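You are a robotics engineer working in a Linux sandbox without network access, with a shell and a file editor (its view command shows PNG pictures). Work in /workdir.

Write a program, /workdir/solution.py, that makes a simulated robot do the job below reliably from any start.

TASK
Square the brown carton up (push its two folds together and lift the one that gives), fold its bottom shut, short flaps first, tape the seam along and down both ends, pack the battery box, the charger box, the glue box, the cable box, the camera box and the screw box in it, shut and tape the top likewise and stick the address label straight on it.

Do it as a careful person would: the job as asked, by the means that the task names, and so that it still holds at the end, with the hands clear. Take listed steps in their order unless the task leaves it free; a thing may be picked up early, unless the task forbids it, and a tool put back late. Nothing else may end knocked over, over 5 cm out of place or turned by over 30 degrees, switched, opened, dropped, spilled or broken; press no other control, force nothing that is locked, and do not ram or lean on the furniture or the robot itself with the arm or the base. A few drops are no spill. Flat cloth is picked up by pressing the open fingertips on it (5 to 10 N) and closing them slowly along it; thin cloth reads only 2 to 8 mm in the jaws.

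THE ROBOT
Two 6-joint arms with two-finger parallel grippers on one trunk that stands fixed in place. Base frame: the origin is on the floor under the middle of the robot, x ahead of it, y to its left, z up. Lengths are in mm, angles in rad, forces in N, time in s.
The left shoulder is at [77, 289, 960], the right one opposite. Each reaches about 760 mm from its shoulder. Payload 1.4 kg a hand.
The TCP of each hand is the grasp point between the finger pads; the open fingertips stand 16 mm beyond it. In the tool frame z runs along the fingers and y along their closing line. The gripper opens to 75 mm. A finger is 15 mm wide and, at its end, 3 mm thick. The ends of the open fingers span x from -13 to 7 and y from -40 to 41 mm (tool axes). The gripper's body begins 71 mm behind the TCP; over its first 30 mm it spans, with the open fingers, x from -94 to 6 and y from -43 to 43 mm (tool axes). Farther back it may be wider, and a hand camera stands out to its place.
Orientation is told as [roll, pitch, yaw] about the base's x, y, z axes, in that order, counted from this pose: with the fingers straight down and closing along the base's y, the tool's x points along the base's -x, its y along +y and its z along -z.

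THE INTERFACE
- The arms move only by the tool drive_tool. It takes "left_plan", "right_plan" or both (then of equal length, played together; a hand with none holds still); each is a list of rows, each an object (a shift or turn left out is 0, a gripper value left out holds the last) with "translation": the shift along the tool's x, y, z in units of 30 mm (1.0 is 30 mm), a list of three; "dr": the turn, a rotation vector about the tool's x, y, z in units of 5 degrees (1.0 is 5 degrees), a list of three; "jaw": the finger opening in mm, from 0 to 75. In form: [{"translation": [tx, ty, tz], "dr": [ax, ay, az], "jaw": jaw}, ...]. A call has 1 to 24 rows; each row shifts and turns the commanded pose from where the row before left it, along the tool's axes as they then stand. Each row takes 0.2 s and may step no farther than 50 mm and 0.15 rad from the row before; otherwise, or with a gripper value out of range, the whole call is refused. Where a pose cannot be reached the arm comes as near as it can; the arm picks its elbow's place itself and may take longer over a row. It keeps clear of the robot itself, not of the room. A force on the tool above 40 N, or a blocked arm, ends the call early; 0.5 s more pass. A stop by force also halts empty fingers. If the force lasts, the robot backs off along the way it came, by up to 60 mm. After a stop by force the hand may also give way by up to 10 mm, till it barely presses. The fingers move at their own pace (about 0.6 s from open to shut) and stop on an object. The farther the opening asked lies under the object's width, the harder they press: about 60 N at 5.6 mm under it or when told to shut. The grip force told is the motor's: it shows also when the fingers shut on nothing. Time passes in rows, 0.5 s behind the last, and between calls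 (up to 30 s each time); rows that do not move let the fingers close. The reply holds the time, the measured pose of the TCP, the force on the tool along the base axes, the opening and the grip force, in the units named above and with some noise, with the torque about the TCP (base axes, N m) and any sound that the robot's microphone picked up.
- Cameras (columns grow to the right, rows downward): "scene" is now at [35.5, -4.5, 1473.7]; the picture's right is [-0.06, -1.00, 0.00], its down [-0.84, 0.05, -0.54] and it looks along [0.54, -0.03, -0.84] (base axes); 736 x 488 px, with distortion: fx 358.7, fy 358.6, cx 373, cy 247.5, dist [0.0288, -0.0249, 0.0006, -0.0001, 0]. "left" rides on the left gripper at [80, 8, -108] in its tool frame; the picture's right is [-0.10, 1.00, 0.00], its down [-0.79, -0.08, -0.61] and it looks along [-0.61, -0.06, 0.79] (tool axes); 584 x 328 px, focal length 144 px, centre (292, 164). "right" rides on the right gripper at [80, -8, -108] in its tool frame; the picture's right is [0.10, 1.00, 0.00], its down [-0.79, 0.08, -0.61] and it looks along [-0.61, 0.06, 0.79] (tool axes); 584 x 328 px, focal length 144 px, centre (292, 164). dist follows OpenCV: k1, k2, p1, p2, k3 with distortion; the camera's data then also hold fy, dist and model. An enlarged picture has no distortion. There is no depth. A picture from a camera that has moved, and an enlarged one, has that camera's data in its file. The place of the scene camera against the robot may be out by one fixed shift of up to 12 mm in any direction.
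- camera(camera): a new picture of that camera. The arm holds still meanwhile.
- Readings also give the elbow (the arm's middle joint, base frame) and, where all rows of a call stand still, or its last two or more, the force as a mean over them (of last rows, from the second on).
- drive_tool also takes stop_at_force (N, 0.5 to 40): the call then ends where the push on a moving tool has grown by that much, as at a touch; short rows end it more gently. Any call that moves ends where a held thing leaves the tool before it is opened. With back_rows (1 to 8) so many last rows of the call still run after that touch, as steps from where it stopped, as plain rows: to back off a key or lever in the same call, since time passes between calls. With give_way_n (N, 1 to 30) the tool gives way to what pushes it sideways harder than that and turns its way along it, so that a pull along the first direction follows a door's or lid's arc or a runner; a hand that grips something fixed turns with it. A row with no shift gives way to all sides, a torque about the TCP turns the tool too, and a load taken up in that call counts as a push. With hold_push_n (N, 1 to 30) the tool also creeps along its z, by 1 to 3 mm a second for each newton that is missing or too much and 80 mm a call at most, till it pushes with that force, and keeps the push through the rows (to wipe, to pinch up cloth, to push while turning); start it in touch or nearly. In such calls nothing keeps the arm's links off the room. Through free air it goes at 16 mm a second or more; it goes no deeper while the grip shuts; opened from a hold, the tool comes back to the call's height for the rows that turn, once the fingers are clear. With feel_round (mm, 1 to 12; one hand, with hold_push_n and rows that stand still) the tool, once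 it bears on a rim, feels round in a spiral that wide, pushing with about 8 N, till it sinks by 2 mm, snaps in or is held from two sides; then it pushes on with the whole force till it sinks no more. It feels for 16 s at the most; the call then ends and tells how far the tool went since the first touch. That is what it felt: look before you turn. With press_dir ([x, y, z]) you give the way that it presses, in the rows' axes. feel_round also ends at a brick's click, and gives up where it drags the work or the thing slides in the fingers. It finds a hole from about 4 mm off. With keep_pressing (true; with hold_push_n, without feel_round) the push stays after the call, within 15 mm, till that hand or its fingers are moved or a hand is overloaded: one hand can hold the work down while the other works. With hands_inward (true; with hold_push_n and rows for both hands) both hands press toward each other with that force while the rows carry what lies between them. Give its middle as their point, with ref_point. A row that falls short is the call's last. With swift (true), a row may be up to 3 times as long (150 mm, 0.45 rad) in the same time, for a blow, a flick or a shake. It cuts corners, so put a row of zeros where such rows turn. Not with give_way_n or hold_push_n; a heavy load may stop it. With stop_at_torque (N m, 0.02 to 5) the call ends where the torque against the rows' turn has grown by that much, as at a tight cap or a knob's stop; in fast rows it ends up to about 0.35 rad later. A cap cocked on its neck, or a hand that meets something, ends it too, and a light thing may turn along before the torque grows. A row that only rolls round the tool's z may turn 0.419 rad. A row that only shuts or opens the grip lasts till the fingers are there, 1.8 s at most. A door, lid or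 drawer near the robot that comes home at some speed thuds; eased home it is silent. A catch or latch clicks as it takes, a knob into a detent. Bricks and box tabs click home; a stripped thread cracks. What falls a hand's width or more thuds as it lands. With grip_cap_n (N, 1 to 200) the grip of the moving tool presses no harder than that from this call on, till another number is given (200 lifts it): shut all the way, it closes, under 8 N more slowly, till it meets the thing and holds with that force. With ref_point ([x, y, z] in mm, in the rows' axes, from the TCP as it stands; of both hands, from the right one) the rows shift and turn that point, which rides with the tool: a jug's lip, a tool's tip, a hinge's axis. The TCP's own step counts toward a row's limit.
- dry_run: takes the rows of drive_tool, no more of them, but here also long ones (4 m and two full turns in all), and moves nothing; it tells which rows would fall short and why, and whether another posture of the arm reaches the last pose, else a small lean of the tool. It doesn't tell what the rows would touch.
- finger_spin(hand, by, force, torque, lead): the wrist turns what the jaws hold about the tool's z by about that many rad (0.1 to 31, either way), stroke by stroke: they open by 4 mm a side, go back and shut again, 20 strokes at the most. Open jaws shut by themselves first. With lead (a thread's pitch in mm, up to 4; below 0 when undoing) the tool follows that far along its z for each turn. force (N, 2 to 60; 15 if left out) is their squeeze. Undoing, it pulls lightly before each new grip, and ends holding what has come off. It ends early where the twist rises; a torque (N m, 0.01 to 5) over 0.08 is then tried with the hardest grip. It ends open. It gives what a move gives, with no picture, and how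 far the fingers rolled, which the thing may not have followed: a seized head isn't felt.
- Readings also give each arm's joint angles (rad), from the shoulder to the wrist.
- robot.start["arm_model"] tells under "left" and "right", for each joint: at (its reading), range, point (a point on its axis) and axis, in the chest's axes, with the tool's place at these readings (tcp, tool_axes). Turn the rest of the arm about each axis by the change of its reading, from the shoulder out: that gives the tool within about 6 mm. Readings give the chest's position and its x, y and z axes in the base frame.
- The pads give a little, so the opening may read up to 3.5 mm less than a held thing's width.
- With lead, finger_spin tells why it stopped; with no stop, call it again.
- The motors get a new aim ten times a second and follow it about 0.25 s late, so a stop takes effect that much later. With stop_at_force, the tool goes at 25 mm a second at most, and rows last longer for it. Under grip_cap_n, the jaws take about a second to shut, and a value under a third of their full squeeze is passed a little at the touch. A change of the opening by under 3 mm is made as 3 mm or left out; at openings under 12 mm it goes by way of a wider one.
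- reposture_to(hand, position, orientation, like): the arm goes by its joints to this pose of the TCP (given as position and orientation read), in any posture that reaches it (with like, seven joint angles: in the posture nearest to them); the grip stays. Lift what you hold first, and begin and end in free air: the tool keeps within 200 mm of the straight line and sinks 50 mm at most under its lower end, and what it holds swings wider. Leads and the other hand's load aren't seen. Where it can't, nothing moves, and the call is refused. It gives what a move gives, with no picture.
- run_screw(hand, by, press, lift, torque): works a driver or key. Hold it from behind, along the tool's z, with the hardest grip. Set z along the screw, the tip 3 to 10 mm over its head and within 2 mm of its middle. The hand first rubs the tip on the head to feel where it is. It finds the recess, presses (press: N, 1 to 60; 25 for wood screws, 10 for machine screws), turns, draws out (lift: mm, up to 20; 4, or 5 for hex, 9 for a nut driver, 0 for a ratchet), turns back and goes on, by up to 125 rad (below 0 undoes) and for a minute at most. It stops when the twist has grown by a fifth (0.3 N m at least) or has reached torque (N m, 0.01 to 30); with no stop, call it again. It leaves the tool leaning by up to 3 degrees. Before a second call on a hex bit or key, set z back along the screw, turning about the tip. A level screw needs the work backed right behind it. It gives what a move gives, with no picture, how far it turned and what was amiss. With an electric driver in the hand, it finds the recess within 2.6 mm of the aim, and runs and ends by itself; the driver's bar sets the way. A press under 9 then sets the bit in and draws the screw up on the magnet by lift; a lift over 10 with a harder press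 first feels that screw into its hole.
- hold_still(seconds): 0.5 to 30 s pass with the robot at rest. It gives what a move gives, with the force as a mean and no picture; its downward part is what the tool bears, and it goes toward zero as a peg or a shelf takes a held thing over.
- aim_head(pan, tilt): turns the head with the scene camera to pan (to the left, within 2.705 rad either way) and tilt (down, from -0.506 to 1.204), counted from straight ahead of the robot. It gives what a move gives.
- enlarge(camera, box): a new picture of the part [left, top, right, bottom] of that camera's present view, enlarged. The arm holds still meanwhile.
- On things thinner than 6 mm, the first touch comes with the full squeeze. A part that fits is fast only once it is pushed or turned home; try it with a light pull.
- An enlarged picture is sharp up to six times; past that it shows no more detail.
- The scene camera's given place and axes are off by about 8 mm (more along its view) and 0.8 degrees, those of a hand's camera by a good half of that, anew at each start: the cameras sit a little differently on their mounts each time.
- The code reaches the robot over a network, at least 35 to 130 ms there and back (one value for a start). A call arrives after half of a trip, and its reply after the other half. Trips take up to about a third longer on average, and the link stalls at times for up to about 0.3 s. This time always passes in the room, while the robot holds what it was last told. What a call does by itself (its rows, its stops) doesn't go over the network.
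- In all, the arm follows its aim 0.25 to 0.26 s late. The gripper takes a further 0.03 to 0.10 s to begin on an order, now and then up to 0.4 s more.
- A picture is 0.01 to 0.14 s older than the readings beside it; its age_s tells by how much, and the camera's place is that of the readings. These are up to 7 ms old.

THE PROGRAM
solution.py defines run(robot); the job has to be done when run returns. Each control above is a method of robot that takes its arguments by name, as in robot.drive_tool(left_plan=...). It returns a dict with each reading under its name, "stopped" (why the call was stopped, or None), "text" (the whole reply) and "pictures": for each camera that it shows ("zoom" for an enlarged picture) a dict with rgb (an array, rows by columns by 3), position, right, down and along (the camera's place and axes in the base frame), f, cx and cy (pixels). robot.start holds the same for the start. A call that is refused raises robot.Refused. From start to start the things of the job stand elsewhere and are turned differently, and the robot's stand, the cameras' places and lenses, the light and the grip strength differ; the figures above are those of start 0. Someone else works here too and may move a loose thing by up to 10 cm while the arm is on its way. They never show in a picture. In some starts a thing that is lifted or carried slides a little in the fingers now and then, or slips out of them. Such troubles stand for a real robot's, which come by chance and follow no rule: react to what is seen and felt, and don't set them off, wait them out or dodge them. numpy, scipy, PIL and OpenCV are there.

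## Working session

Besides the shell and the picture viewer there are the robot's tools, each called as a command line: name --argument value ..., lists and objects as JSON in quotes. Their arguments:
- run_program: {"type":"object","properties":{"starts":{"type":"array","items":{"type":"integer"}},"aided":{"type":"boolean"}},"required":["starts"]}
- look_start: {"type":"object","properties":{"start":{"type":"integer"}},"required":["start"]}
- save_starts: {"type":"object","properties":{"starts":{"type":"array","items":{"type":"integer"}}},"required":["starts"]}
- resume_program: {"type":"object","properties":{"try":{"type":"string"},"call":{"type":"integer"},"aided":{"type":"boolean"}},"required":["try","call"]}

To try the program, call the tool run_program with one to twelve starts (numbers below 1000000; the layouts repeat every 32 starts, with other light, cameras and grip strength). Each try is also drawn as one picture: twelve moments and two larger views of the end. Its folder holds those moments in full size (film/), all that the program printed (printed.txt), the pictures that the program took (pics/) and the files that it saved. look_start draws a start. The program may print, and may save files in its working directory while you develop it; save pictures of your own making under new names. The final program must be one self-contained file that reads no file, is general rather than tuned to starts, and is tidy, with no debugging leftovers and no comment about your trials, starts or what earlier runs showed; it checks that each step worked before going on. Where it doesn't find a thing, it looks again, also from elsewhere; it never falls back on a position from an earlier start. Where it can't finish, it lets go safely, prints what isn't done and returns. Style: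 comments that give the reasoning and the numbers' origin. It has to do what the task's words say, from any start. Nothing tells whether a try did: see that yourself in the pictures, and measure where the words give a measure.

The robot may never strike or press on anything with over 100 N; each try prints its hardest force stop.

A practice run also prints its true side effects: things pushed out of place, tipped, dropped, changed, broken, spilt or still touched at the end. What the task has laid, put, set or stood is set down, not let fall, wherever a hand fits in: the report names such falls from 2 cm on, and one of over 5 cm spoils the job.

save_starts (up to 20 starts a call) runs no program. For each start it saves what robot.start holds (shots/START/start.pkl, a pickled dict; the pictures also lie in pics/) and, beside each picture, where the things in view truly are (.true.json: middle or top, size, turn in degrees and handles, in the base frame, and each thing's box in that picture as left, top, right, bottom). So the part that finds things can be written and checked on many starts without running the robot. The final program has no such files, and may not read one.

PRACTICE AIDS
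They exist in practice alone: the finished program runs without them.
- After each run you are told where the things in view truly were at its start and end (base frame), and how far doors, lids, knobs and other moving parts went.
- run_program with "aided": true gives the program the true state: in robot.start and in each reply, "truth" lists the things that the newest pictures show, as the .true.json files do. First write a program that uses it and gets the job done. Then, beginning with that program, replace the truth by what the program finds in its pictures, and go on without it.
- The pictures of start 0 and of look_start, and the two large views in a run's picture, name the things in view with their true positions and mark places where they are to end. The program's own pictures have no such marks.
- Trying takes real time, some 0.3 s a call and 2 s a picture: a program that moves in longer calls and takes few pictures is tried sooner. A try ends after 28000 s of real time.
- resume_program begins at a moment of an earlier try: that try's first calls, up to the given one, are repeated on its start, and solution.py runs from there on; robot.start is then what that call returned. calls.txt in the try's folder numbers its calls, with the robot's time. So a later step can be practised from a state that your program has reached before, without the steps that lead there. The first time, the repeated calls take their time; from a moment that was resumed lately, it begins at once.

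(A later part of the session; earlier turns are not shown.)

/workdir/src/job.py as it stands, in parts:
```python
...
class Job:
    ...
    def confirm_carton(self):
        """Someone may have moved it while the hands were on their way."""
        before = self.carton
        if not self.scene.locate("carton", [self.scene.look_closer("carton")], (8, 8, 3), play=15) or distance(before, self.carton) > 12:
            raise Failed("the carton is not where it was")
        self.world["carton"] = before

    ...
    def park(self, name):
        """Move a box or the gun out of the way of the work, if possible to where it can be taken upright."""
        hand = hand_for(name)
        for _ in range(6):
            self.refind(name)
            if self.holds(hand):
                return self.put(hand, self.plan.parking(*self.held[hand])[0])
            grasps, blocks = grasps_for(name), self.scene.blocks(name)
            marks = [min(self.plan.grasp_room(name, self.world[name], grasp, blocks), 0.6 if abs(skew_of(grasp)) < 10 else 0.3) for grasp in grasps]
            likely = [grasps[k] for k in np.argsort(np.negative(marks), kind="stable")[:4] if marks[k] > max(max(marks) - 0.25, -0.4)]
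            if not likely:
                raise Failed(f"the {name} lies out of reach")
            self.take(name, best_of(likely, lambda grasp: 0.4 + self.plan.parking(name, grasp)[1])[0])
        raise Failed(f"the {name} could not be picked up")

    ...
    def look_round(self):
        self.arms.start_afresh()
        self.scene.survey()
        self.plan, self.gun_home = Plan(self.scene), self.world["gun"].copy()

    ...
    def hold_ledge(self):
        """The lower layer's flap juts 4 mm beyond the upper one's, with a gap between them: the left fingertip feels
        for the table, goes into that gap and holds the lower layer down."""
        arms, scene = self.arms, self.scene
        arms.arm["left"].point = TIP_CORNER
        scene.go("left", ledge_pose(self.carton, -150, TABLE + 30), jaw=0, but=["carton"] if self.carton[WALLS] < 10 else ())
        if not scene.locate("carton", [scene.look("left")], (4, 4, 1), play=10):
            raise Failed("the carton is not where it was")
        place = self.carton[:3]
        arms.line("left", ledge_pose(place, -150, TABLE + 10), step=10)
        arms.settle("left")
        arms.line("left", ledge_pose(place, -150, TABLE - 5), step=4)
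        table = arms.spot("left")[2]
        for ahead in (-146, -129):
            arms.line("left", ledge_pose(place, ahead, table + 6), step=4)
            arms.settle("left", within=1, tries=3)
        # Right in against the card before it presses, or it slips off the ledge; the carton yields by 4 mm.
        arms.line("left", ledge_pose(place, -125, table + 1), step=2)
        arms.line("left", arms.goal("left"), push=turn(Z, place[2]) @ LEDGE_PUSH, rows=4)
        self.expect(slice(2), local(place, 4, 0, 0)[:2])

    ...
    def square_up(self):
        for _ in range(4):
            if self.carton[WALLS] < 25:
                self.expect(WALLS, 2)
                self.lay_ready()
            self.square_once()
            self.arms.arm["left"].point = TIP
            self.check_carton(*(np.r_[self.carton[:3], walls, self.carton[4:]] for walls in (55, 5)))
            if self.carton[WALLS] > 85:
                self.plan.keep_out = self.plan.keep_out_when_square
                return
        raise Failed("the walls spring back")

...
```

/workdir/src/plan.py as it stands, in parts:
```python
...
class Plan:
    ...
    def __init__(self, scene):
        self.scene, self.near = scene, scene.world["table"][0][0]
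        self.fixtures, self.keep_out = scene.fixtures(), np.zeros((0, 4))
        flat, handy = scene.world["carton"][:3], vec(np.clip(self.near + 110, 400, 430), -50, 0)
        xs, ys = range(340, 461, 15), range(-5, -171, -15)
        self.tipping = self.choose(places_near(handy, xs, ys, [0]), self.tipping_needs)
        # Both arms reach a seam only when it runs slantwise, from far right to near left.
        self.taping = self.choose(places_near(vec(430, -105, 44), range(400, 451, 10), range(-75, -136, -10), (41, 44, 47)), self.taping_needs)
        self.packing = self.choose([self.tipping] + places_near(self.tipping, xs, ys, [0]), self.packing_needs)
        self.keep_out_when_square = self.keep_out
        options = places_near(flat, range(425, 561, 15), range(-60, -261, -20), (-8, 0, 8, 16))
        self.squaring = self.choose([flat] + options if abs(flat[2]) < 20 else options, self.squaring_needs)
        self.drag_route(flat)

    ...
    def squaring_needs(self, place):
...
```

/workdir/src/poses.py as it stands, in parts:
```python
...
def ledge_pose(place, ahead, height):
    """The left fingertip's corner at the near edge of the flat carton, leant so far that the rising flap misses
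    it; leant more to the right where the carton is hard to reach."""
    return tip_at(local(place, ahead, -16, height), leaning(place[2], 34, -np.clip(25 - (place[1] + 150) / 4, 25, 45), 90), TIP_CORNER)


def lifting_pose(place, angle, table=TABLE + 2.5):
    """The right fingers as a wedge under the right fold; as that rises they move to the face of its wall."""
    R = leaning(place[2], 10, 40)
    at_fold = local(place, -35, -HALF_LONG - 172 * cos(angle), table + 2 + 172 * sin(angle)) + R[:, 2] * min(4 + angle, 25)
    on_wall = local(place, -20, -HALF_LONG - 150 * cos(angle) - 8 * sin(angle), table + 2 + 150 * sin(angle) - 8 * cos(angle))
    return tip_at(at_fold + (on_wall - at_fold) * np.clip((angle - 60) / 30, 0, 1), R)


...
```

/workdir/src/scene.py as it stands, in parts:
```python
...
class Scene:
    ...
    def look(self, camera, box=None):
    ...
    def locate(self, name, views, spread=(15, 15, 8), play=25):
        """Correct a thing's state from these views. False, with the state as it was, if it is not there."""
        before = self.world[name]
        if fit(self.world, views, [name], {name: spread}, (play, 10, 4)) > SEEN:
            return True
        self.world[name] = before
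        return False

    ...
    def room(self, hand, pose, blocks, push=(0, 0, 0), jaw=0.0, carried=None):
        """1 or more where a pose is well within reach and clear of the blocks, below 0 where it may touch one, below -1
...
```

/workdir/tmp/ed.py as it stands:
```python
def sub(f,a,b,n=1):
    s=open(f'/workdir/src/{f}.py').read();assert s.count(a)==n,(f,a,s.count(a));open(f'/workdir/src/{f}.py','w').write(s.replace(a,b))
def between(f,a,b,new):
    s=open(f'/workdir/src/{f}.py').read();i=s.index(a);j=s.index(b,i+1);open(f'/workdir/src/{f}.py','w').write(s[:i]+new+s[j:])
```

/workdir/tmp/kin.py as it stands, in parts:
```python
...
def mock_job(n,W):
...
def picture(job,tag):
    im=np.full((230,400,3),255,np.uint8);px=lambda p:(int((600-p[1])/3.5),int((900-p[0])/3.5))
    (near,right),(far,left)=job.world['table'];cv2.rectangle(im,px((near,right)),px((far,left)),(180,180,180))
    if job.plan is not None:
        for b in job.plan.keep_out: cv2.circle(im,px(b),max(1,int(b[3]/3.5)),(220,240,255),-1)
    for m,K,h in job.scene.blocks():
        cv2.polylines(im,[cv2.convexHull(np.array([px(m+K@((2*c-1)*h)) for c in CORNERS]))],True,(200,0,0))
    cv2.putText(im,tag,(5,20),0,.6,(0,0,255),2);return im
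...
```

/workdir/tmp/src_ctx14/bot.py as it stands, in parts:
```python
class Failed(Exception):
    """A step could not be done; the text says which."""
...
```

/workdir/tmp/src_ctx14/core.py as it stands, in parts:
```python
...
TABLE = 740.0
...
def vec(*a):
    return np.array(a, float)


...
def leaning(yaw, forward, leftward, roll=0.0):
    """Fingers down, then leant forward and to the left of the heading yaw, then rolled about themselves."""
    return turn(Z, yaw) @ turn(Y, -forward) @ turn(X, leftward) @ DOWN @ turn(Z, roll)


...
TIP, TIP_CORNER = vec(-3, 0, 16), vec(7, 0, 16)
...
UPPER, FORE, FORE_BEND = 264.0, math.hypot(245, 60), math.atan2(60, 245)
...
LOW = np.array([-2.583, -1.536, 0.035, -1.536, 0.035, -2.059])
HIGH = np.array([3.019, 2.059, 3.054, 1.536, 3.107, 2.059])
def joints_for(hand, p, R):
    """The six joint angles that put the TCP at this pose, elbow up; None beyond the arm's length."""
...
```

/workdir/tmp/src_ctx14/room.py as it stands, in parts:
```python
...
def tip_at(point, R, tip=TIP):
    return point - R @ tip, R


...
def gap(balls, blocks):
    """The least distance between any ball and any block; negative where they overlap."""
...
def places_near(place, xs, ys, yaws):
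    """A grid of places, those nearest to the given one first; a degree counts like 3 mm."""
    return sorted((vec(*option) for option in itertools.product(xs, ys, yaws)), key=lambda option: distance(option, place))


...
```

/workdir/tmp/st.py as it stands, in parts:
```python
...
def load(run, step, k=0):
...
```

```bash
cd /workdir && cat > tmp/a5.py <<'E'
exec(open('/workdir/tmp/v2.py').read())
for place in ((455,-60,-8),(455,-100,8),(515,-200,-8),(455,-240,-8),(440,-260,-8),(455,-272,-8),(440,-260,-16)):
  print(place)
  for fw,sd,az in ((10,40,0),(20,40,0),(30,40,0),(10,33,0),(10,40,-15),(20,40,-15),(10,40,-30)):
    R=leaning(place[2]+az,fw,sd);o=[]
    for ang,off in ((0,-20),(0,0),(30,0),(90,0),(148,0)):
        p,R0=lifting_pose(vec(*place),ang);tip=p+R0@TIP+off*Y
        q=joints_for('right',*tip_at(tip,R))
        if q is None: o.append('None');continue
        m=np.r_[q-LOW,HIGH-q,q[2]-FORE_BEND-.4];o.append(f'{m.min():.2f}({m.argmin()})')
    print('   ',fw,sd,az,*o)
E
OMP_NUM_THREADS=1 python3 -W ignore tmp/a5.py; sed -n 55,58p src/core.py; grep -n 'EXC' runs/085_start1[03]/log.txt | cut -c1-200 | head; grep -h 'FIT 0' runs/08[05]_start*/log.txt | grep "'scene" | sed -E "s/.*'left': array\(([^)]*)\).*'right': array\(([^)]*)\).*/\1 \2/" | head -14
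```

```text
(455, -60, -8)
    10 40 0 0.83(4) 0.83(4) 0.82(4) 0.87(4) 1.00(4)
    20 40 0 0.77(4) 0.77(4) 0.78(4) 0.89(4) 1.00(8)
    30 40 0 0.70(4) 0.70(4) 0.73(4) 0.81(8) 0.85(8)
    10 33 0 0.94(4) 0.94(4) 0.91(9) 0.85(9) 1.12(4)
    10 40 -15 0.82(4) 0.83(4) 0.84(4) 0.96(8) 0.98(8)
    20 40 -15 0.79(4) 0.75(8) 0.72(8) 0.81(8) 0.87(8)
    10 40 -30 0.77(8) 0.71(8) 0.69(8) 0.79(8) 0.86(8)
(455, -100, 8)
    10 40 0 0.19(9) 0.28(9) 0.25(9) 0.39(9) 0.85(4)
    20 40 0 0.42(9) 0.50(9) 0.47(9) 0.63(9) 0.86(4)
    30 40 0 0.61(9) 0.70(4) 0.68(9) 0.73(4) 0.88(4)
    10 33 0 0.39(9) 0.46(9) 0.40(9) 0.45(9) 0.92(9)
    10 40 -15 0.54(9) 0.62(9) 0.58(9) 0.70(9) 0.94(4)
    20 40 -15 0.77(4) 0.77(4) 0.77(4) 0.84(4) 0.96(8)
    10 40 -30 0.82(4) 0.82(4) 0.83(4) 0.91(4) 0.94(8)
(515, -200, -8)
    10 40 0 0.13(12) 0.30(9) 0.28(9) 0.41(9) 0.86(4)
    20 40 0 0.45(9) 0.55(9) 0.52(9) 0.67(9) 0.88(4)
    30 40 0 0.68(9) 0.69(4) 0.69(4) 0.75(4) 0.90(4)
    10 33 0 0.36(12) 0.48(9) 0.41(9) 0.45(9) 0.90(9)
    10 40 -15 0.55(12) 0.67(12) 0.62(9) 0.73(9) 0.96(4)
    20 40 -15 0.77(4) 0.77(4) 0.78(4) 0.86(4) 1.03(4)
    10 40 -30 0.82(4) 0.83(4) 0.84(4) 0.93(4) 1.03(8)
(455, -240, -8)
    10 40 0 0.15(9) 0.25(9) 0.23(9) 0.36(9) 0.84(4)
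    20 40 0 0.34(9) 0.44(9) 0.41(9) 0.57(9) 0.84(4)
    30 40 0 0.51(9) 0.60(9) 0.57(9) 0.70(4) 0.83(8)
    10 33 0 0.36(9) 0.44(9) 0.38(9) 0.44(9) 0.96(9)
    10 40 -15 0.47(9) 0.56(9) 0.52(9) 0.65(9) 0.91(4)
    20 40 -15 0.70(9) 0.77(4) 0.74(9) 0.81(4) 0.81(8)
    10 40 -30 0.81(9) 0.82(4) 0.82(4) 0.87(4) 0.78(8)
(440, -260, -8)
    10 40 0 0.06(9) 0.18(9) 0.17(9) 0.31(9) 0.83(4)
    20 40 0 0.26(9) 0.36(9) 0.34(9) 0.51(9) 0.82(4)
    30 40 0 0.41(9) 0.51(9) 0.48(9) 0.69(4) 0.79(8)
    10 33 0 0.29(9) 0.39(9) 0.33(9) 0.40(9) 0.93(9)
    10 40 -15 0.39(9) 0.48(9) 0.45(9) 0.59(9) 0.89(4)
    20 40 -15 0.61(9) 0.70(9) 0.66(9) 0.79(4) 0.77(8)
    10 40 -30 0.73(9) 0.81(9) 0.75(9) 0.85(4) 0.74(8)
(455, -272, -8)
    10 40 0 -1.01(4) 0.07(9) 0.09(9) 0.26(9) 0.83(4)
    20 40 0 0.16(9) 0.28(9) 0.27(9) 0.46(9) 0.81(4)
    30 40 0 0.34(9) 0.45(9) 0.44(9) 0.67(9) 0.79(4)
    10 33 0 0.19(12) 0.30(9) 0.26(9) 0.35(9) 0.88(9)
    10 40 -15 0.30(9) 0.41(9) 0.39(9) 0.55(9) 0.88(4)
    20 40 -15 0.55(9) 0.65(9) 0.61(9) 0.78(9) 0.85(8)
    10 40 -30 0.67(12) 0.76(9) 0.71(9) 0.84(9) 0.82(8)
(440, -260, -16)
    10 40 0 0.35(9) 0.44(9) 0.38(9) 0.48(9) 0.85(4)
    20 40 0 0.51(9) 0.60(9) 0.54(9) 0.68(9) 0.86(8)
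    30 40 0 0.65(9) 0.71(4) 0.69(9) 0.71(4) 0.69(8)
    10 33 0 0.52(9) 0.60(9) 0.51(9) 0.54(9) 0.99(4)
    10 40 -15 0.63(9) 0.71(9) 0.64(9) 0.75(9) 0.83(8)
    20 40 -15 0.78(4) 0.77(4) 0.77(4) 0.82(4) 0.67(8)
    10 40 -30 0.82(4) 0.82(4) 0.82(4) 0.89(4) 0.66(8)
def leaning(yaw, forward, leftward, roll=0.0):
    """Fingers down, then leant forward and to the left of the heading yaw, then rolled about themselves."""
    return turn(Z, yaw) @ turn(Y, -forward) @ turn(X, leftward) @ DOWN @ turn(Z, roll)

runs/085_start10/log.txt:192:[162  273]  EXC square_once Failed('the right hand cannot reach [ 375. -575.  783.]')
runs/085_start10/log.txt:218:[184  309]  EXC square_once Failed('the right hand cannot reach [ 378. -576.  783.]')
runs/085_start10/log.txt:259:[220  378]  EXC square_once Failed('the right hand cannot reach [ 370. -575.  783.]')
runs/085_start10/log.txt:285:[242  413]  EXC square_once Failed('the right hand cannot reach [ 376. -579.  783.]')
runs/085_start13/log.txt:219:[190  333]  EXC square_once Failed('the right hand cannot reach [ 388. -584.  783.]')
runs/085_start13/log.txt:248:[214  391]   EXC hold_ledge Failed('the carton is not where it was')
runs/085_start13/log.txt:249:[214  391]  EXC square_once Failed('the carton is not where it was')
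runs/085_start13/log.txt:275:[236  428]  EXC square_once Failed('the right hand cannot reach [ 383. -580.  783.]')
runs/085_start13/log.txt:310:[268  493]   EXC hold_ledge Failed('a move was cut short (stopped in row 4 (left hand): the force on the tool passed its limit at 40 N (the readings are from after the sto
runs/085_start13/log.txt:311:[268  493]  EXC square_once Failed('a move was cut short (stopped in row 4 (left hand): the force on the tool passed its limit at 40 N (the readings are from after the sto
[ 0.2, -0.1,  0.8,  1.7,  0.6,  1.1,  5.9,  1.7,  1.3] [ 0.2,  0.1,  0.9, -2.4,  1.2,  1.1, -9.2, -2.6,  2.6]
[ 0.1,  0.8, -0.1,  2.7,  2.4, -6.1,  0.1, -1.3,  0.8] [  0.1,   0.1,   0.7,  -4.1,  -0.3,   0.9, -21.3,   1.3,   1.8]
[-0.1,  0.2,  0.2,  0. , -1.7, -0.4, -1.2,  1.8,  0.1] [-0.1,  0.1,  0.8,  2.8,  1.2, -3.2,  6.3,  0.3, -1.7]
[  0.3,   0.7,  -0.5,  -2.7,   2.3,  -0. , -17. ,  -2.4,   1.8] [-0. ,  0.2,  1.1,  5. ,  1. , -0.1, 19.4,  3. , -2.7]
[-0.2,  0.6, -0.2,  4.9, -0.9, -2.6, 13.8, -2.6, -3.4] [-0. ,  0.3,  0.3,  2.8,  2.4, -1.2,  2.1,  5.4, -4.7]
[-0.2, -0.1, -0.1, -2.9, -1.5, -1.4, -6.8, -0.8,  0.6] [-0.4,  0. ,  0.7, -2.6,  0.2, -0.5, -0.8, -0.7, -0.3]
[ 0.2,  0.3,  0. , -2.8,  0.4, -2.2, -4. , -0.2,  0.8] [-0. , -0.1,  1.4, -1.1,  0.1, -2.1, 10.7,  1.5,  2.7]
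[ 0.2,  0.5, -0. ,  4.7,  2. , -3.5,  7. , -0.4, -4.4] [ 0.3,  0.3,  0.9,  3.1, -0.7, -0.8,  8. ,  2.4, -1.9]
[-0.3,  0.6, -0. ,  0.9, -0.2,  2.5,  2.1,  2.3, -0.3] [-0.1,  0.2,  0.8, -2.1, -0.3,  1.9, -3.3, -4.4,  1. ]
[-0.1,  0.5, -0.5,  1.4,  0.4,  1.3, -3. ,  2.5, -0.1] [-0.2, -0.2,  0.6,  3.3, -0.4,  1.1,  9.9, -2.1, -2.6]
[-0.4,  0.7,  0.2,  3.8, -1.9, -0.6, 11.6,  0.6, -1.3] [-0.2, -0.1,  1. ,  3.2,  0.7, -1. ,  3.3,  0.1, -2.7]
[-0.2,  0.2, -0.1,  0.3, -1.7, -0.4,  8.2,  0.7,  0.2] [-0. , -0.2,  0.1, -1.9,  1. , -1.7, -3.5,  2.6,  0.8]
[ 0. , -0.2,  0.5, -2. ,  0.9, -5.1, -2.5, -3.6,  1. ] [-0. ,  0. ,  0.9, -2.9,  1. ,  0.1, -3.8,  3.5,  0.9]
[-0.3,  0.4,  0.4,  1.4, -2.1, -0.4,  9.4,  0.4,  0.8] [-0.4,  0.2,  1.1,  2.2,  0.3,  1.8, 14.9,  0.5, -3.4]
```

```bash
cd /workdir && cat > tmp/e1.py <<'E'
exec(open('/workdir/tmp/ed.py').read())
sub('poses','R = leaning(place[2], 10, 40)','R = leaning(place[2] - 12, 10, 40)')
E
python3 tmp/e1.py; sed -n '200,250p;296,311p' runs/085_start13/log.txt | cut -c1-170
```

```text
[174  310] m14 r:[ 152 -542  983] lag[-1  0  1] P[0 0 0] w0 
[175  310] FIT carton 1.00 [175] [ 459.1 -270.9   -8.1    2.     0.     0.     0.     0.     0.     0.     0.     0.     0. ] | true inside [424.0, -265.0, 828.0] -98.0 f
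[175  310] > square_once
[175  310]  > hold_ledge
[176  316]   m24 l:[542 212 878] lag[-233 -478 -108] P[0 0 0] w0 
[177  320]   m18 l:[ 309 -266  767] lag[0 1 3] P[0 0 0] w0 
[178  320]   FIT carton 0.82 [178] [ 464.3 -274.2   -7.5    2.     0.     0.     0.     0.     0.     0.     0.     0.     0. ] | true inside [424.0, -265.0, 828.0] -98.0
[179  322]   m3 l:[ 313 -271  749] lag[1 0 1] P[0 0 0] w0 
[180  323]   m4 l:[ 313 -272  743] lag[ 0  2 -8] P[0 0 0] w0 
[181  324]   m4 l:[ 316 -271  744] lag[2 0 4] P[0 0 0] w0 
[182  325]   m1 l:[ 319 -269  748] lag[-2 -2  0] P[0 0 0] w0 
[183  326]   m1 l:[ 315 -272  750] lag[ 2  1 -1] P[0 0 0] w0 
[184  327]   m1 l:[ 317 -270  747] lag[ 0 -1  1] P[0 0 0] w0 
[185  328]   m5 l:[ 332 -271  746] lag[ 2 -2  2] P[0 0 0] w0 
[186  329]   m1 l:[ 333 -272  747] lag[ 2 -1  2] P[0 0 0] w0 
[187  330]   m1 l:[ 333 -273  747] lag[ 1 -1  2] P[0 0 0] w0 
[188  331]   m1 l:[ 334 -272  747] lag[ 0 -1  1] P[0 0 0] w0 
[189  332]   m4 l:[ 338 -276  746] lag[ 1  3 -3] P[0 0 0] w0 
[190  333]   m4 l:[ 337 -275  742] lag[1 1 2] P[  2   0 -10] w0 LEAD79/0.10 
[190  333]  EXC square_once Failed('the right hand cannot reach [ 388. -584.  783.]')
[190  333] > back_off
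[191  335]  m3 l:[ 339 -278  747] lag[-1  3 -5] P[0 0 0] w0 r:[ 153 -544  984] lag[-1  1  0] P[0 0 0] w0 
[192  336]  m6 l:[ 325 -257  805] lag[-3  2 -2] P[0 0 0] w0 
[193  338]  m4 r:[ 154 -546 1028] lag[-2  3  2] P[0 0 0] w0 
[194  343] m24 l:[448 446 898] lag[-297   97   86] P[0 0 0] w0 
[195  347] m14 l:[149 543 984] lag[ 2 -1  0] P[0 0 0] w0 
[196  348] m2 r:[ 152 -543  984] lag[-1  1  0] P[0 0 0] w0 
[197  348] FIT carton 1.00 [197] [ 467.2 -276.6   -8.     2.     0.     0.     0.     0.     0.     0.     0.     0.     0. ] | true inside [432.0, -271.0, 829.0] -98.0 f
[197  348] > slide_flat [ 455. -260.   -8.]
[198  354]  m24 l:[569 249 897] lag[-114 -459 -114] P[0 0 0] w0 
[199  357]  m16 l:[ 456 -210  779] lag[-1 -1  4] P[0 0 0] w0 
[200  361]  m14 r:[ 452 -509  779] lag[ 4 -1  4] P[0 0 0] w0 
[201  362]  m2 l:[ 454 -212  757] lag[1 1 2] P[0 0 0] w0 r:[ 455 -511  758] lag[0 0 1] P[0 0 0] w0 
[202  363]  m3 l:[ 454 -211  751] lag[ 2  0 -4] P[ 0  0 -4] w0 r:[ 452 -509  751] lag[ 4 -1 -4] P[ 0  0 -4] w0 
[203  365]  m5 l:[ 446 -198  753] lag[-4  4 -6] P[ 0  0 -4] w0 r:[ 449 -504  753] lag[-9 12 -5] P[ 0  0 -4] w0 
[204  366]  m2 l:[ 442 -194  752] lag[-4  3 -5] P[ 0  0 -4] w0 r:[ 442 -497  753] lag[-9 14 -5] P[ 0  0 -4] w0 
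[205  366]  m1 l:[ 442 -194  753] lag[-4  3 -5] P[ 0  0 -4] w0 r:[ 439 -494  753] lag[-9 14 -6] P[ 0  0 -4] w0 
[206  367]  m1 l:[ 443 -192  750] lag[-1 -1 -3] P[ 0  0 -4] w0 r:[ 438 -497  751] lag[ 1  3 -4] P[ 0  0 -4] w0 
[207  369]  m4 l:[ 442 -191  777] lag[ 0 -2  5] P[0 0 0] w0 r:[ 440 -496  782] lag[-1  1  1] P[0 0 0] w0 
[208  375] m24 l:[426 471 924] lag[-275   72   60] P[0 0 0] w0 
[209  378] m14 l:[153 541 984] lag[-1  1  0] P[0 0 0] w0 
[210  382] m14 r:[ 152 -543  984] lag[-1  0  0] P[0 0 0] w0 
[211  382] FIT carton 1.00 [211] [ 461.5 -268.3   -8.9    2.     0.     0.     0.     0.     0.     0.     0.     0.     0. ] | true inside [426.0, -262.0, 828.0] -99.0 f
[211  382] > square_once
[211  382]  > hold_ledge
[212  387]   m24 l:[539 194 874] lag[-229 -454 -104] P[0 0 0] w0 
[213  391]   m17 l:[ 308 -265  772] lag[ 3  4 -2] P[0 0 0] w0 
[214  391]   FIT carton 0.49 [214] [ 463.8 -273.4   -8.     2.     0.     0.     0.     0.     0.     0.     0.     0.     0. ] | true inside [426.0, -262.0, 828.0] -99.0
[214  391]   EXC hold_ledge Failed('the carton is not where it was')
[214  391]  EXC square_once Failed('the carton is not where it was')
[214  391] > back_off
[255  472] m14 l:[151 543 986] lag[ 1  0 -2] P[0 0 0] w0 
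[256  476] m14 r:[ 151 -543  985] lag[ 0  0 -1] P[0 0 0] w0 
[257  476] FIT carton 1.00 [257] [ 460.6 -263.9   -8.8    2.     0.     0.     0.     0.     0.     0.     0.     0.     0. ] | true inside [425.0, -257.0, 828.0] -99.0 f
[257  476] > square_once
[257  476]  > hold_ledge
[258  482]   m24 l:[540 195 874] lag[-230 -452 -104] P[0 0 0] w0 
[259  486]   m17 l:[ 308 -259  776] lag[ 2  2 -6] P[0 0 0] w0 
[260  486]   FIT carton 0.56 [260] [ 466.1 -269.7   -8.2    2.     0.     0.     0.     0.     0.     0.     0.     0.     0. ] | true inside [425.0, -257.0, 828.0] -99.0
[261  487]   m3 l:[ 313 -263  751] lag[ 3 -1 -1] P[0 0 0] w0 
[262  488]   m1 l:[ 317 -264  750] lag[-1 -1  0] P[0 0 0] w0 
[263  489]   m1 l:[ 316 -267  752] lag[ 0  3 -2] P[0 0 0] w0 
[264  489]   m1 l:[ 316 -262  748] lag[-1 -2  2] P[0 0 0] w0 
[265  490]   m1 l:[ 313 -263  747] lag[ 2 -1  3] P[0 0 0] w0 
[268  493]   m4 l:[ 315 -264  743] lag[0 0 0] P[0 0 0] w0 
[268  493]   EXC hold_ledge Failed('a move was cut short (stopped in row 4 (left hand): the force on the tool passed its limit at 40 N (the readings are from after the st
[268  493]  EXC square_once Failed('a move was cut short (stopped in row 4 (left hand): the force on the tool passed its limit at 40 N (the readings are from after the st
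```

```bash
cd /workdir && cat > tmp/a6.py <<'E'
import sys
sys.argv=sys.argv[:1]
exec(open('/workdir/tmp/kin.py').read().split("if __name__")[0])
WW=pickle.load(open('/workdir/tmp/worlds.pkl','rb'))
ims=[]
for n in (4,5,13,20,14,18):
    W=WW[n];rob,job=mock_job(n,W);sc=job.scene
    job.look_round();plan=job.plan
    print(n,plan.squaring,'label',np.round(W['label'][:3]),'board',np.round(W['board']),'near',round(plan.near))
    if n in (4,13,20):
      res=[]
      for place in places_near(plan.squaring,range(410,531,15),range(-40,-281,-20),(-24,-16,-8,0,8,16)):
        cov,mark,poses=plan.squaring_needs(place);m=min(mark,gap(cov,plan.fixtures)/12)
        if m<0: continue
        ms=[(m,'cov')]+[(sc.room(h,p,plan.fixtures,push,carried=c),f'{h[0]}{i}') for i,(h,p,push,c) in zip(range(6),poses)]
        res.append((min(ms),place))
      for (m,k),p in sorted(res,key=lambda r:-r[0][0])[:8]: print('    ',p,round(m,1),k,end=';')
      print()
    ims.append(picture(job,str(n)))
cv2.imwrite('tmp/t.png',np.vstack([np.hstack(ims[:3]),np.hstack(ims[3:])]))
E
OMP_NUM_THREADS=1 python3 -W ignore tmp/a6.py
```

```text
4 [ 485. -260.   -8.] label [656.  -5.  -0.] board [ 776. -364.   -0.] near 282
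     [ 500. -280.  -24.] 3.9 cov;     [ 500. -280.  -16.] 3.7 cov;     [ 485. -280.  -16.] 3.5 cov;     [ 485. -280.  -24.] 3.5 cov;     [ 515. -280.  -24.] 3.4 cov;     [ 515. -280.  -16.] 3.3 cov;     [ 530. -280.  -24.] 2.9 cov;     [ 485. -260.  -24.] 2.9 cov;
5 [ 455. -260.   -8.] label [615.   0.   0.] board [ 722. -360.    0.] near 237
13 [ 485. -260.   -8.] label [615.   0.   0.] board [ 725. -357.    0.] near 240
     [ 455. -280.  -24.] 4.3 r3;     [ 470. -280.  -24.] 3.9 cov;     [ 470. -280.  -16.] 3.8 cov;     [ 485. -280.  -16.] 3.5 cov;     [ 485. -280.  -24.] 3.4 cov;     [ 440. -260.  -24.] 3.3 cov;     [ 440. -280.  -24.] 3.3 cov;     [ 455. -280.  -16.] 3.3 l0;
20 [ 440. -240.    0.] label [633. -51.   7.] board [ 720. -356.    1.] near 246
     [ 425. -280.  -24.] 1.9 cov;     [ 440. -280.  -24.] 1.4 cov;     [ 455. -280.  -24.] 1.0 cov;     [ 410. -280.  -24.] 0.9 cov;     [ 410. -260.  -24.] 0.9 cov;     [ 425. -280.  -16.] 0.8 cov;     [ 440. -280.  -16.] 0.6 cov;     [ 470. -280.  -24.] 0.4 cov;
14 [ 455. -220.   -8.] label [554.  46.  -0.] board [ 674. -314.   -0.] near 183
18 [ 455. -260.   -8.] label [581.  20.   0.] board [ 648. -340.  -17.] near 204
```

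View /workdir/tmp/t.png

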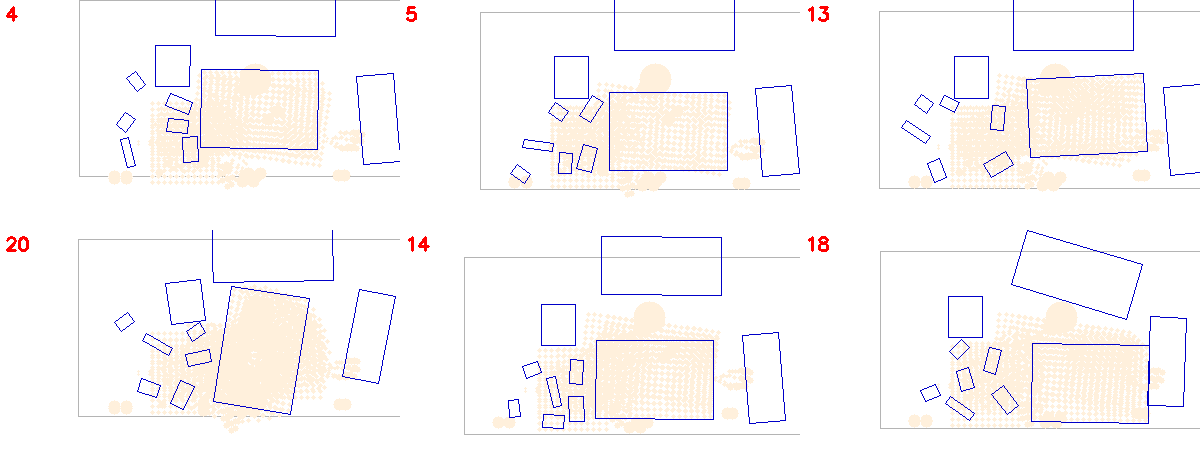

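```bash
cd /workdir && cat > tmp/e1.py <<'E'
exec(open('/workdir/tmp/ed.py').read())
sub('job','''        if not scene.locate("carton", [scene.look("left")], (4, 4, 1), play=10):
            raise Failed("the carton is not where it was")
''','''        if not scene.locate("carton", [scene.look("left")], (4, 4, 1), play=10):
            self.confirm_carton()
''')
sub('job','''ledge_pose(place, -150, TABLE - 5), step=4)''','''ledge_pose(place, -150, TABLE - 5), step=2)''')
sub('job','''        for _ in range(4):
            try:
                step()''','''        for _ in range(6):
            try:
                step()''')
sub('plan','range(-60, -261, -20), (-8, 0, 8, 16))','range(-60, -261, -20), (-16, -8, 0, 8, 16))')
E
python3 tmp/e1.py; cat tmp/x_g.py; tail -22 runs/089_start14/log.txt | cut -c1-210; echo; tail -22 runs/088_start14/log.txt | cut -c1-210
```

```text
def run(robot):
    job=Job(Spy(robot)); job.steps(); arms=job.arms; arms.start_afresh()
    job.expect(slice(4), (338.3,-55.5,1.2,88.7)); job.check_carton()
    for F,D in ((6,6),(8,6),(10,6),(6,12),(10,12),(5,0),(6,0),(8,0)):
        way=tipping_way(job.carton,job.plan.tipping,0); leans,_=job.plan.pokes(way,job.scene.blocks('carton'))
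        def go(stop,off=0.,sq=0.,up=0,**o):
            arms.together(lambda h: shifted(poke_pose(h,stop,leans[h],off),-SIDE[h]*D/2*Z), lambda h: turn(Z,stop[1])@Y*-SIDE[h]*sq+up*Z,**o)
        if arms.goal('left')[0][1]>400:
            for h in HANDS: job.scene.go(h, poke_pose(h,way[0],leans[h],40),jaw=0)
        else: go(way[0],40)
        job.scene.locate("carton", [job.scene.look(h) for h in HANDS], (8, 8, 3, 3), play=15); job.scene.look('scene')
        way=tipping_way(job.carton,job.plan.tipping,0)
        go(way[0],17); arms.settle(*HANDS,within=2,tries=2); go(way[0],2,step=5); go(way[0],sq=F,rows=4)
        out=[f"{TRUTH['left wall']['now']:.0f}"]; done=[]
        for a,b in zip(way,way[1:5]):
            for t in (0.5,1):
                s=tuple(x+(y-x)*t for x,y in zip(a,b)); go(s,sq=F,up=0.75,step=10,swing=3); done.append(s)
                w=[TRUTH[k] for k in ('left wall','right wall') if k in TRUTH]; w=max(w,key=lambda t:t['n']); out.append(f"{w['now']:.0f}")
                if abs(w['now']-90)>13: break
            else: continue
            break
        lt,lb=TRUTH.get('left top flap'),TRUTH.get('left bottom flap')
        if lt and lb and lt['n']==lb['n']: d=np.subtract(lt['centre'],lb['centre']); out.append(f"pitch {math.degrees(math.atan2(-d[2],d[0])):.0f}/{done[-1][2]:.0f}")
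        for s in done[::-1]: go(s,sq=F,up=0.75,step=10,swing=3)
        go(way[0],sq=F); go(way[0],rows=4); go(way[0],40,step=8)
        print(F,D,*out)
[ 99  528] m4 l:[339  75 835] lag[-4  7 -6] P[0 0 0] w0 r:[ 342 -162  829] lag[ 2 -2 -1] P[0 0 0] w0 
[100  530] m5 l:[331 122 827] lag[3 0 1] P[0 0 0] w0 r:[ 346 -204  827] lag[ 1 -1  1] P[0 0 0] w0 
[101  530] m1 l:[331 122 827] lag[ 3 -1  2] P[0 0 0] w0 r:[ 346 -204  828] lag[ 0 -1  1] P[0 0 0] w0 
[103  530] FIT carton 0.00 [102, 103] [340.  -41.3   2.2  84.5   1.6   0.    0.3  -0.6   0.7  -1.    0.5   0.    0. ] | true inside [286.0, 121.0, 828.0] -88.0 rw=32 lw=32 lb=1 lt=0 fb=0 ft=1 
[105  532] m1 l:[335  98 829] lag[-1  0 -1] P[0 0 0] w0 r:[ 345 -180  828] lag[ 1 -1  1] P[0 0 0] w0 
[106  533] m3 l:[336  84 828] lag[-1 -1  1] P[0 0 0] w0 r:[ 343 -166  827] lag[2 0 2] P[0 0 0] w0 
[107  534] m4 l:[331  68 837] lag[ 4 13 -8] P[ 0 -6  0] w0 r:[ 333 -151  832] lag[ 11 -13  -3] P[0 6 0] w0 
[108  535] m1 l:[333  65 855] lag[  2  16 -16] P[ 0 -6  1] w0 r:[ 336 -148  846] lag[  8 -17  -8] P[0 6 1] w0 
[109  536] m1 l:[333  65 855] lag[  2  16 -16] P[ 0 -6  1] w0 r:[ 337 -148  847] lag[  8 -16  -8] P[0 6 1] w0 
[110  537] m1 l:[331  66 840] lag[  4  16 -12] P[ 0 -6  0] w0 r:[ 335 -149  835] lag[ 10 -15  -6] P[0 6 0] w0 
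[111  538] m4 l:[339  74 835] lag[-4  8 -7] P[0 0 0] w0 r:[ 343 -162  829] lag[ 1 -2  0] P[0 0 0] w0 
[112  540] m5 l:[332 122 827] lag[1 0 1] P[0 0 0] w0 r:[ 346 -204  827] lag[0 0 2] P[0 0 0] w0 
[113  541] m1 l:[332 122 827] lag[ 2 -1  2] P[0 0 0] w0 r:[ 346 -204  827] lag[0 0 1] P[0 0 0] w0 
[115  541] FIT carton 0.00 [114, 115] [340.  -41.3   2.2  84.5   1.6   0.    0.3  -0.6   0.7  -1.    0.5   0.    0. ] | true inside [285.0, 126.0, 828.0] -88.0 rw=30 lw=30 lb=1 lt=0 fb=0 ft=1 
[117  542] m1 l:[336  99 830] lag[-1  0 -1] P[0 0 0] w0 r:[ 345 -181  827] lag[1 0 2] P[0 0 0] w0 
[118  544] m3 l:[335  84 828] lag[ 0 -1  1] P[0 0 0] w0 r:[ 343 -166  826] lag[2 0 3] P[0 0 0] w0 
[119  545] m4 l:[328  63 842] lag[  7  18 -13] P[ 0 -8  0] w0 r:[ 328 -146  833] lag[ 17 -19  -5] P[0 8 0] w0 
[120  546] m1 l:[331  61 859] lag[  5  21 -21] P[ 0 -8  1] w0 r:[ 331 -144  848] lag[ 14 -20  -9] P[0 8 1] w0 
[121  547] m1 l:[331  61 859] lag[  5  21 -21] P[ 0 -8  1] w0 r:[ 331 -144  848] lag[ 14 -20  -9] P[0 8 1] w0 
[122  548] m1 l:[328  62 844] lag[  8  20 -15] P[ 0 -8  0] w0 r:[ 329 -144  836] lag[ 15 -20  -7] P[0 8 0] w0 
[123  549] m4 l:[337  74 836] lag[-2  8 -7] P[0 0 0] w0 r:[ 343 -162  829] lag[ 1 -2  0] P[0 0 0] w0 
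[124  551] m5 l:[331 122 828] lag[ 2 -1  0] P[0 0 0] w0 r:[ 345 -205  828] lag[1 1 1] P[0 0 0] w0 

[ 13  446]  m2 l:[332  79 847] lag[3 1 2] P[  0 -10   1] w0 r:[ 339 -164  848] lag[ 4 -2  1] P[ 0 10  1] w0  | inside [306.0, -45.0, 828.0] -88.0 rb=-0 rw=87 lw=87 lb=1 lt=0 bb=-0 rt=-0 
[ 14  447]  m2 l:[326  77 855] lag[9 3 5] P[  0 -10   1] w0 r:[ 346 -165  863] lag[-4 -2 -4] P[ 0 10  1] w0  | inside [306.0, -45.0, 828.0] -88.0 rb=-0 rw=83 lw=83 lb=1 lt=0 bb=-0 rt=-0 
[ 15  448]  m2 l:[329  60 891] lag[  6  20 -21] P[  0 -10   1] w0 r:[ 328 -151  873] lag[ 14 -16  -3] P[ 0 10  1] w0  | inside [281.0, 25.0, 854.0] -85.0 rb=-0 rw=51 lw=51 lb=1 lt=0 rt=-0 
[ 16  449]  m2 l:[328  57 900] lag[  7  21 -19] P[  0 -10   1] w0 r:[ 326 -148  887] lag[ 16 -19  -7] P[ 0 10  1] w0  | inside [279.0, 31.0, 859.0] -86.0 rb=-0 rw=48 lw=48 lb=1 lt=0 rt=-0 
[ 17  450]  m2 l:[330  53 917] lag[  6  26 -29] P[  0 -10   1] w0 r:[ 325 -148  897] lag[ 17 -20  -8] P[ 0 10  1] w0  | inside [279.0, 26.0, 857.0] -86.0 rb=-0 rw=56 lw=56 lb=1 lt=0 rt=-0 
[ 18  451]  m2 l:[329  52 923] lag[  7  26 -27] P[  0 -10   1] w0 r:[ 327 -147  907] lag[ 15 -20 -11] P[ 0 10  1] w0  | inside [279.0, 26.0, 857.0] -86.0 rb=-0 rw=79 lw=79 lt=0 bb=-0 bt=-0 rt=-0 
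[ 19  452]  m2 l:[330  54 928] lag[  7  23 -24] P[  0 -10   1] w0 r:[ 327 -146  918] lag[ 14 -22 -13] P[ 0 10  1] w0  | inside [279.0, 26.0, 857.0] -86.0 rb=-0 rw=79 lw=79 lt=0 bb=-0 bt=-0 rt=-0 
[ 20  454]  m2 l:[329  53 933] lag[  8  24 -24] P[  0 -10   1] w0 r:[ 328 -145  924] lag[ 13 -24 -15] P[ 0 10  1] w0  | inside [279.0, 26.0, 857.0] -86.0 rb=-0 rw=79 lw=79 lt=0 bb=-0 bt=-0 rt=-0 
[ 21  455]  m2 l:[331  54 937] lag[  6  23 -23] P[  0 -10   1] w0 r:[ 328 -145  929] lag[ 13 -24 -15] P[ 0 10  1] w0  | inside [279.0, 26.0, 857.0] -86.0 rb=-0 rw=79 lw=79 lt=0 bb=-0 bt=-0 rt=-0 
[ 22  456]  m2 l:[331  54 941] lag[  7  23 -22] P[  0 -10   1] w0 r:[ 330 -146  936] lag[ 11 -24 -17] P[ 0 10  1] w0  | inside [279.0, 26.0, 857.0] -86.0 rb=-0 rw=79 lw=79 lt=0 bb=-0 bt=-0 rt=-0 
[ 23  457]  m2 l:[332  54 942] lag[  6  22 -22] P[  0 -10   1] w0 r:[ 332 -144  939] lag[  9 -26 -19] P[ 0 10  1] w0  | inside [279.0, 26.0, 857.0] -86.0 rb=-0 rw=79 lw=79 lt=0 bb=-0 bt=-0 rt=-0 
[ 24  458]  m2 l:[333  53 942] lag[  5  23 -21] P[  0 -10   1] w0 r:[ 331 -145  939] lag[ 10 -25 -18] P[ 0 10  1] w0  | inside [279.0, 26.0, 857.0] -86.0 rb=-0 rw=79 lw=79 lt=0 bb=-0 bt=-0 rt=-0 
[ 25  459]  m2 l:[335  53 943] lag[  4  23 -21] P[  0 -10   1] w0 r:[ 333 -145  942] lag[  8 -26 -20] P[ 0 10  1] w0  | inside [279.0, 26.0, 857.0] -86.0 rb=-0 rw=79 lw=79 lt=0 bb=-0 bt=-0 rt=-0 
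[ 26  460]  m2 l:[335  53 939] lag[  4  22 -20] P[  0 -10   1] w0 r:[ 335 -146  939] lag[  6 -25 -20] P[ 0 10  1] w0  | inside [279.0, 26.0, 857.0] -86.0 rb=-0 rw=79 lw=79 lt=0 bb=-0 bt=-0 rt=-0 
[ 27  461]  m2 l:[335  53 936] lag[  4  22 -19] P[  0 -10   1] w0 r:[ 336 -146  937] lag[  5 -26 -20] P[ 0 10  1] w0  | inside [279.0, 26.0, 857.0] -86.0 rb=-0 rw=79 lw=79 lt=0 bb=-0 bt=-0 rt=-0 
[ 28  462]  m2 l:[337  53 933] lag[  2  21 -19] P[  0 -10   1] w0 r:[ 338 -146  933] lag[  2 -26 -19] P[ 0 10  1] w0  | inside [279.0, 26.0, 857.0] -86.0 rb=-0 rw=79 lw=79 lt=0 bb=-0 bt=-0 rt=-0 
[ 29  463]  m2 l:[337  52 926] lag[  3  22 -18] P[  0 -10   1] w0 r:[ 340 -147  927] lag[  0 -26 -19] P[ 0 10  1] w0  | inside [279.0, 26.0, 857.0] -86.0 rb=-0 rw=79 lw=79 lt=0 bb=-0 bt=-0 rt=-0 
[ 30  464]  m2 l:[339  51 921] lag[  1  22 -19] P[  0 -10   1] w0 r:[ 342 -147  921] lag[ -1 -26 -19] P[ 0 10  1] w0  | inside [279.0, 26.0, 857.0] -86.0 rb=-0 rw=78 lw=78 lt=0 bb=-0 bt=-0 rt=-0 
[ 31  465]  m2 l:[342  49 920] lag[ -2  24 -24] P[  0 -10   1] w0 r:[ 342 -148  914] lag[ -2 -25 -18] P[ 0 10  1] w0  | inside [279.0, 26.0, 857.0] -86.0 rb=-0 rw=75 lw=75 lt=0 bb=-0 bt=1 rt=-0 
[ 32  466]  m3 l:[344  45 916] lag[ -4  28 -41] P[  0 -10   0] w0 r:[ 341 -147  908] lag[ -1 -26 -33] P[ 0 10  0] w0  | inside [279.0, 26.0, 857.0] -86.0 rb=-0 rw=73 lw=73 lt=0 bb=-0 bt=5 rt=-0 
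[ 33  468]  m4 l:[343  53 906] lag[ -3  20 -31] P[0 0 0] w0 r:[ 341 -159  903] lag[ -1 -14 -28] P[0 0 0] w0  | inside [279.0, 26.0, 857.0] -86.0 rb=-0 rw=68 lw=68 lb=1 lt=0 bt=2 rt=-0 
[ 34  470]  m5 l:[339 112 874] lag[1 1 1] P[0 0 0] w0 r:[ 341 -213  873] lag[-1  0  2] P[0 0 0] w0  | inside [276.0, 45.0, 828.0] -84.0 rb=-0 rw=56 lw=56 lb=1 lt=0 rt=-0 ft=1 
```

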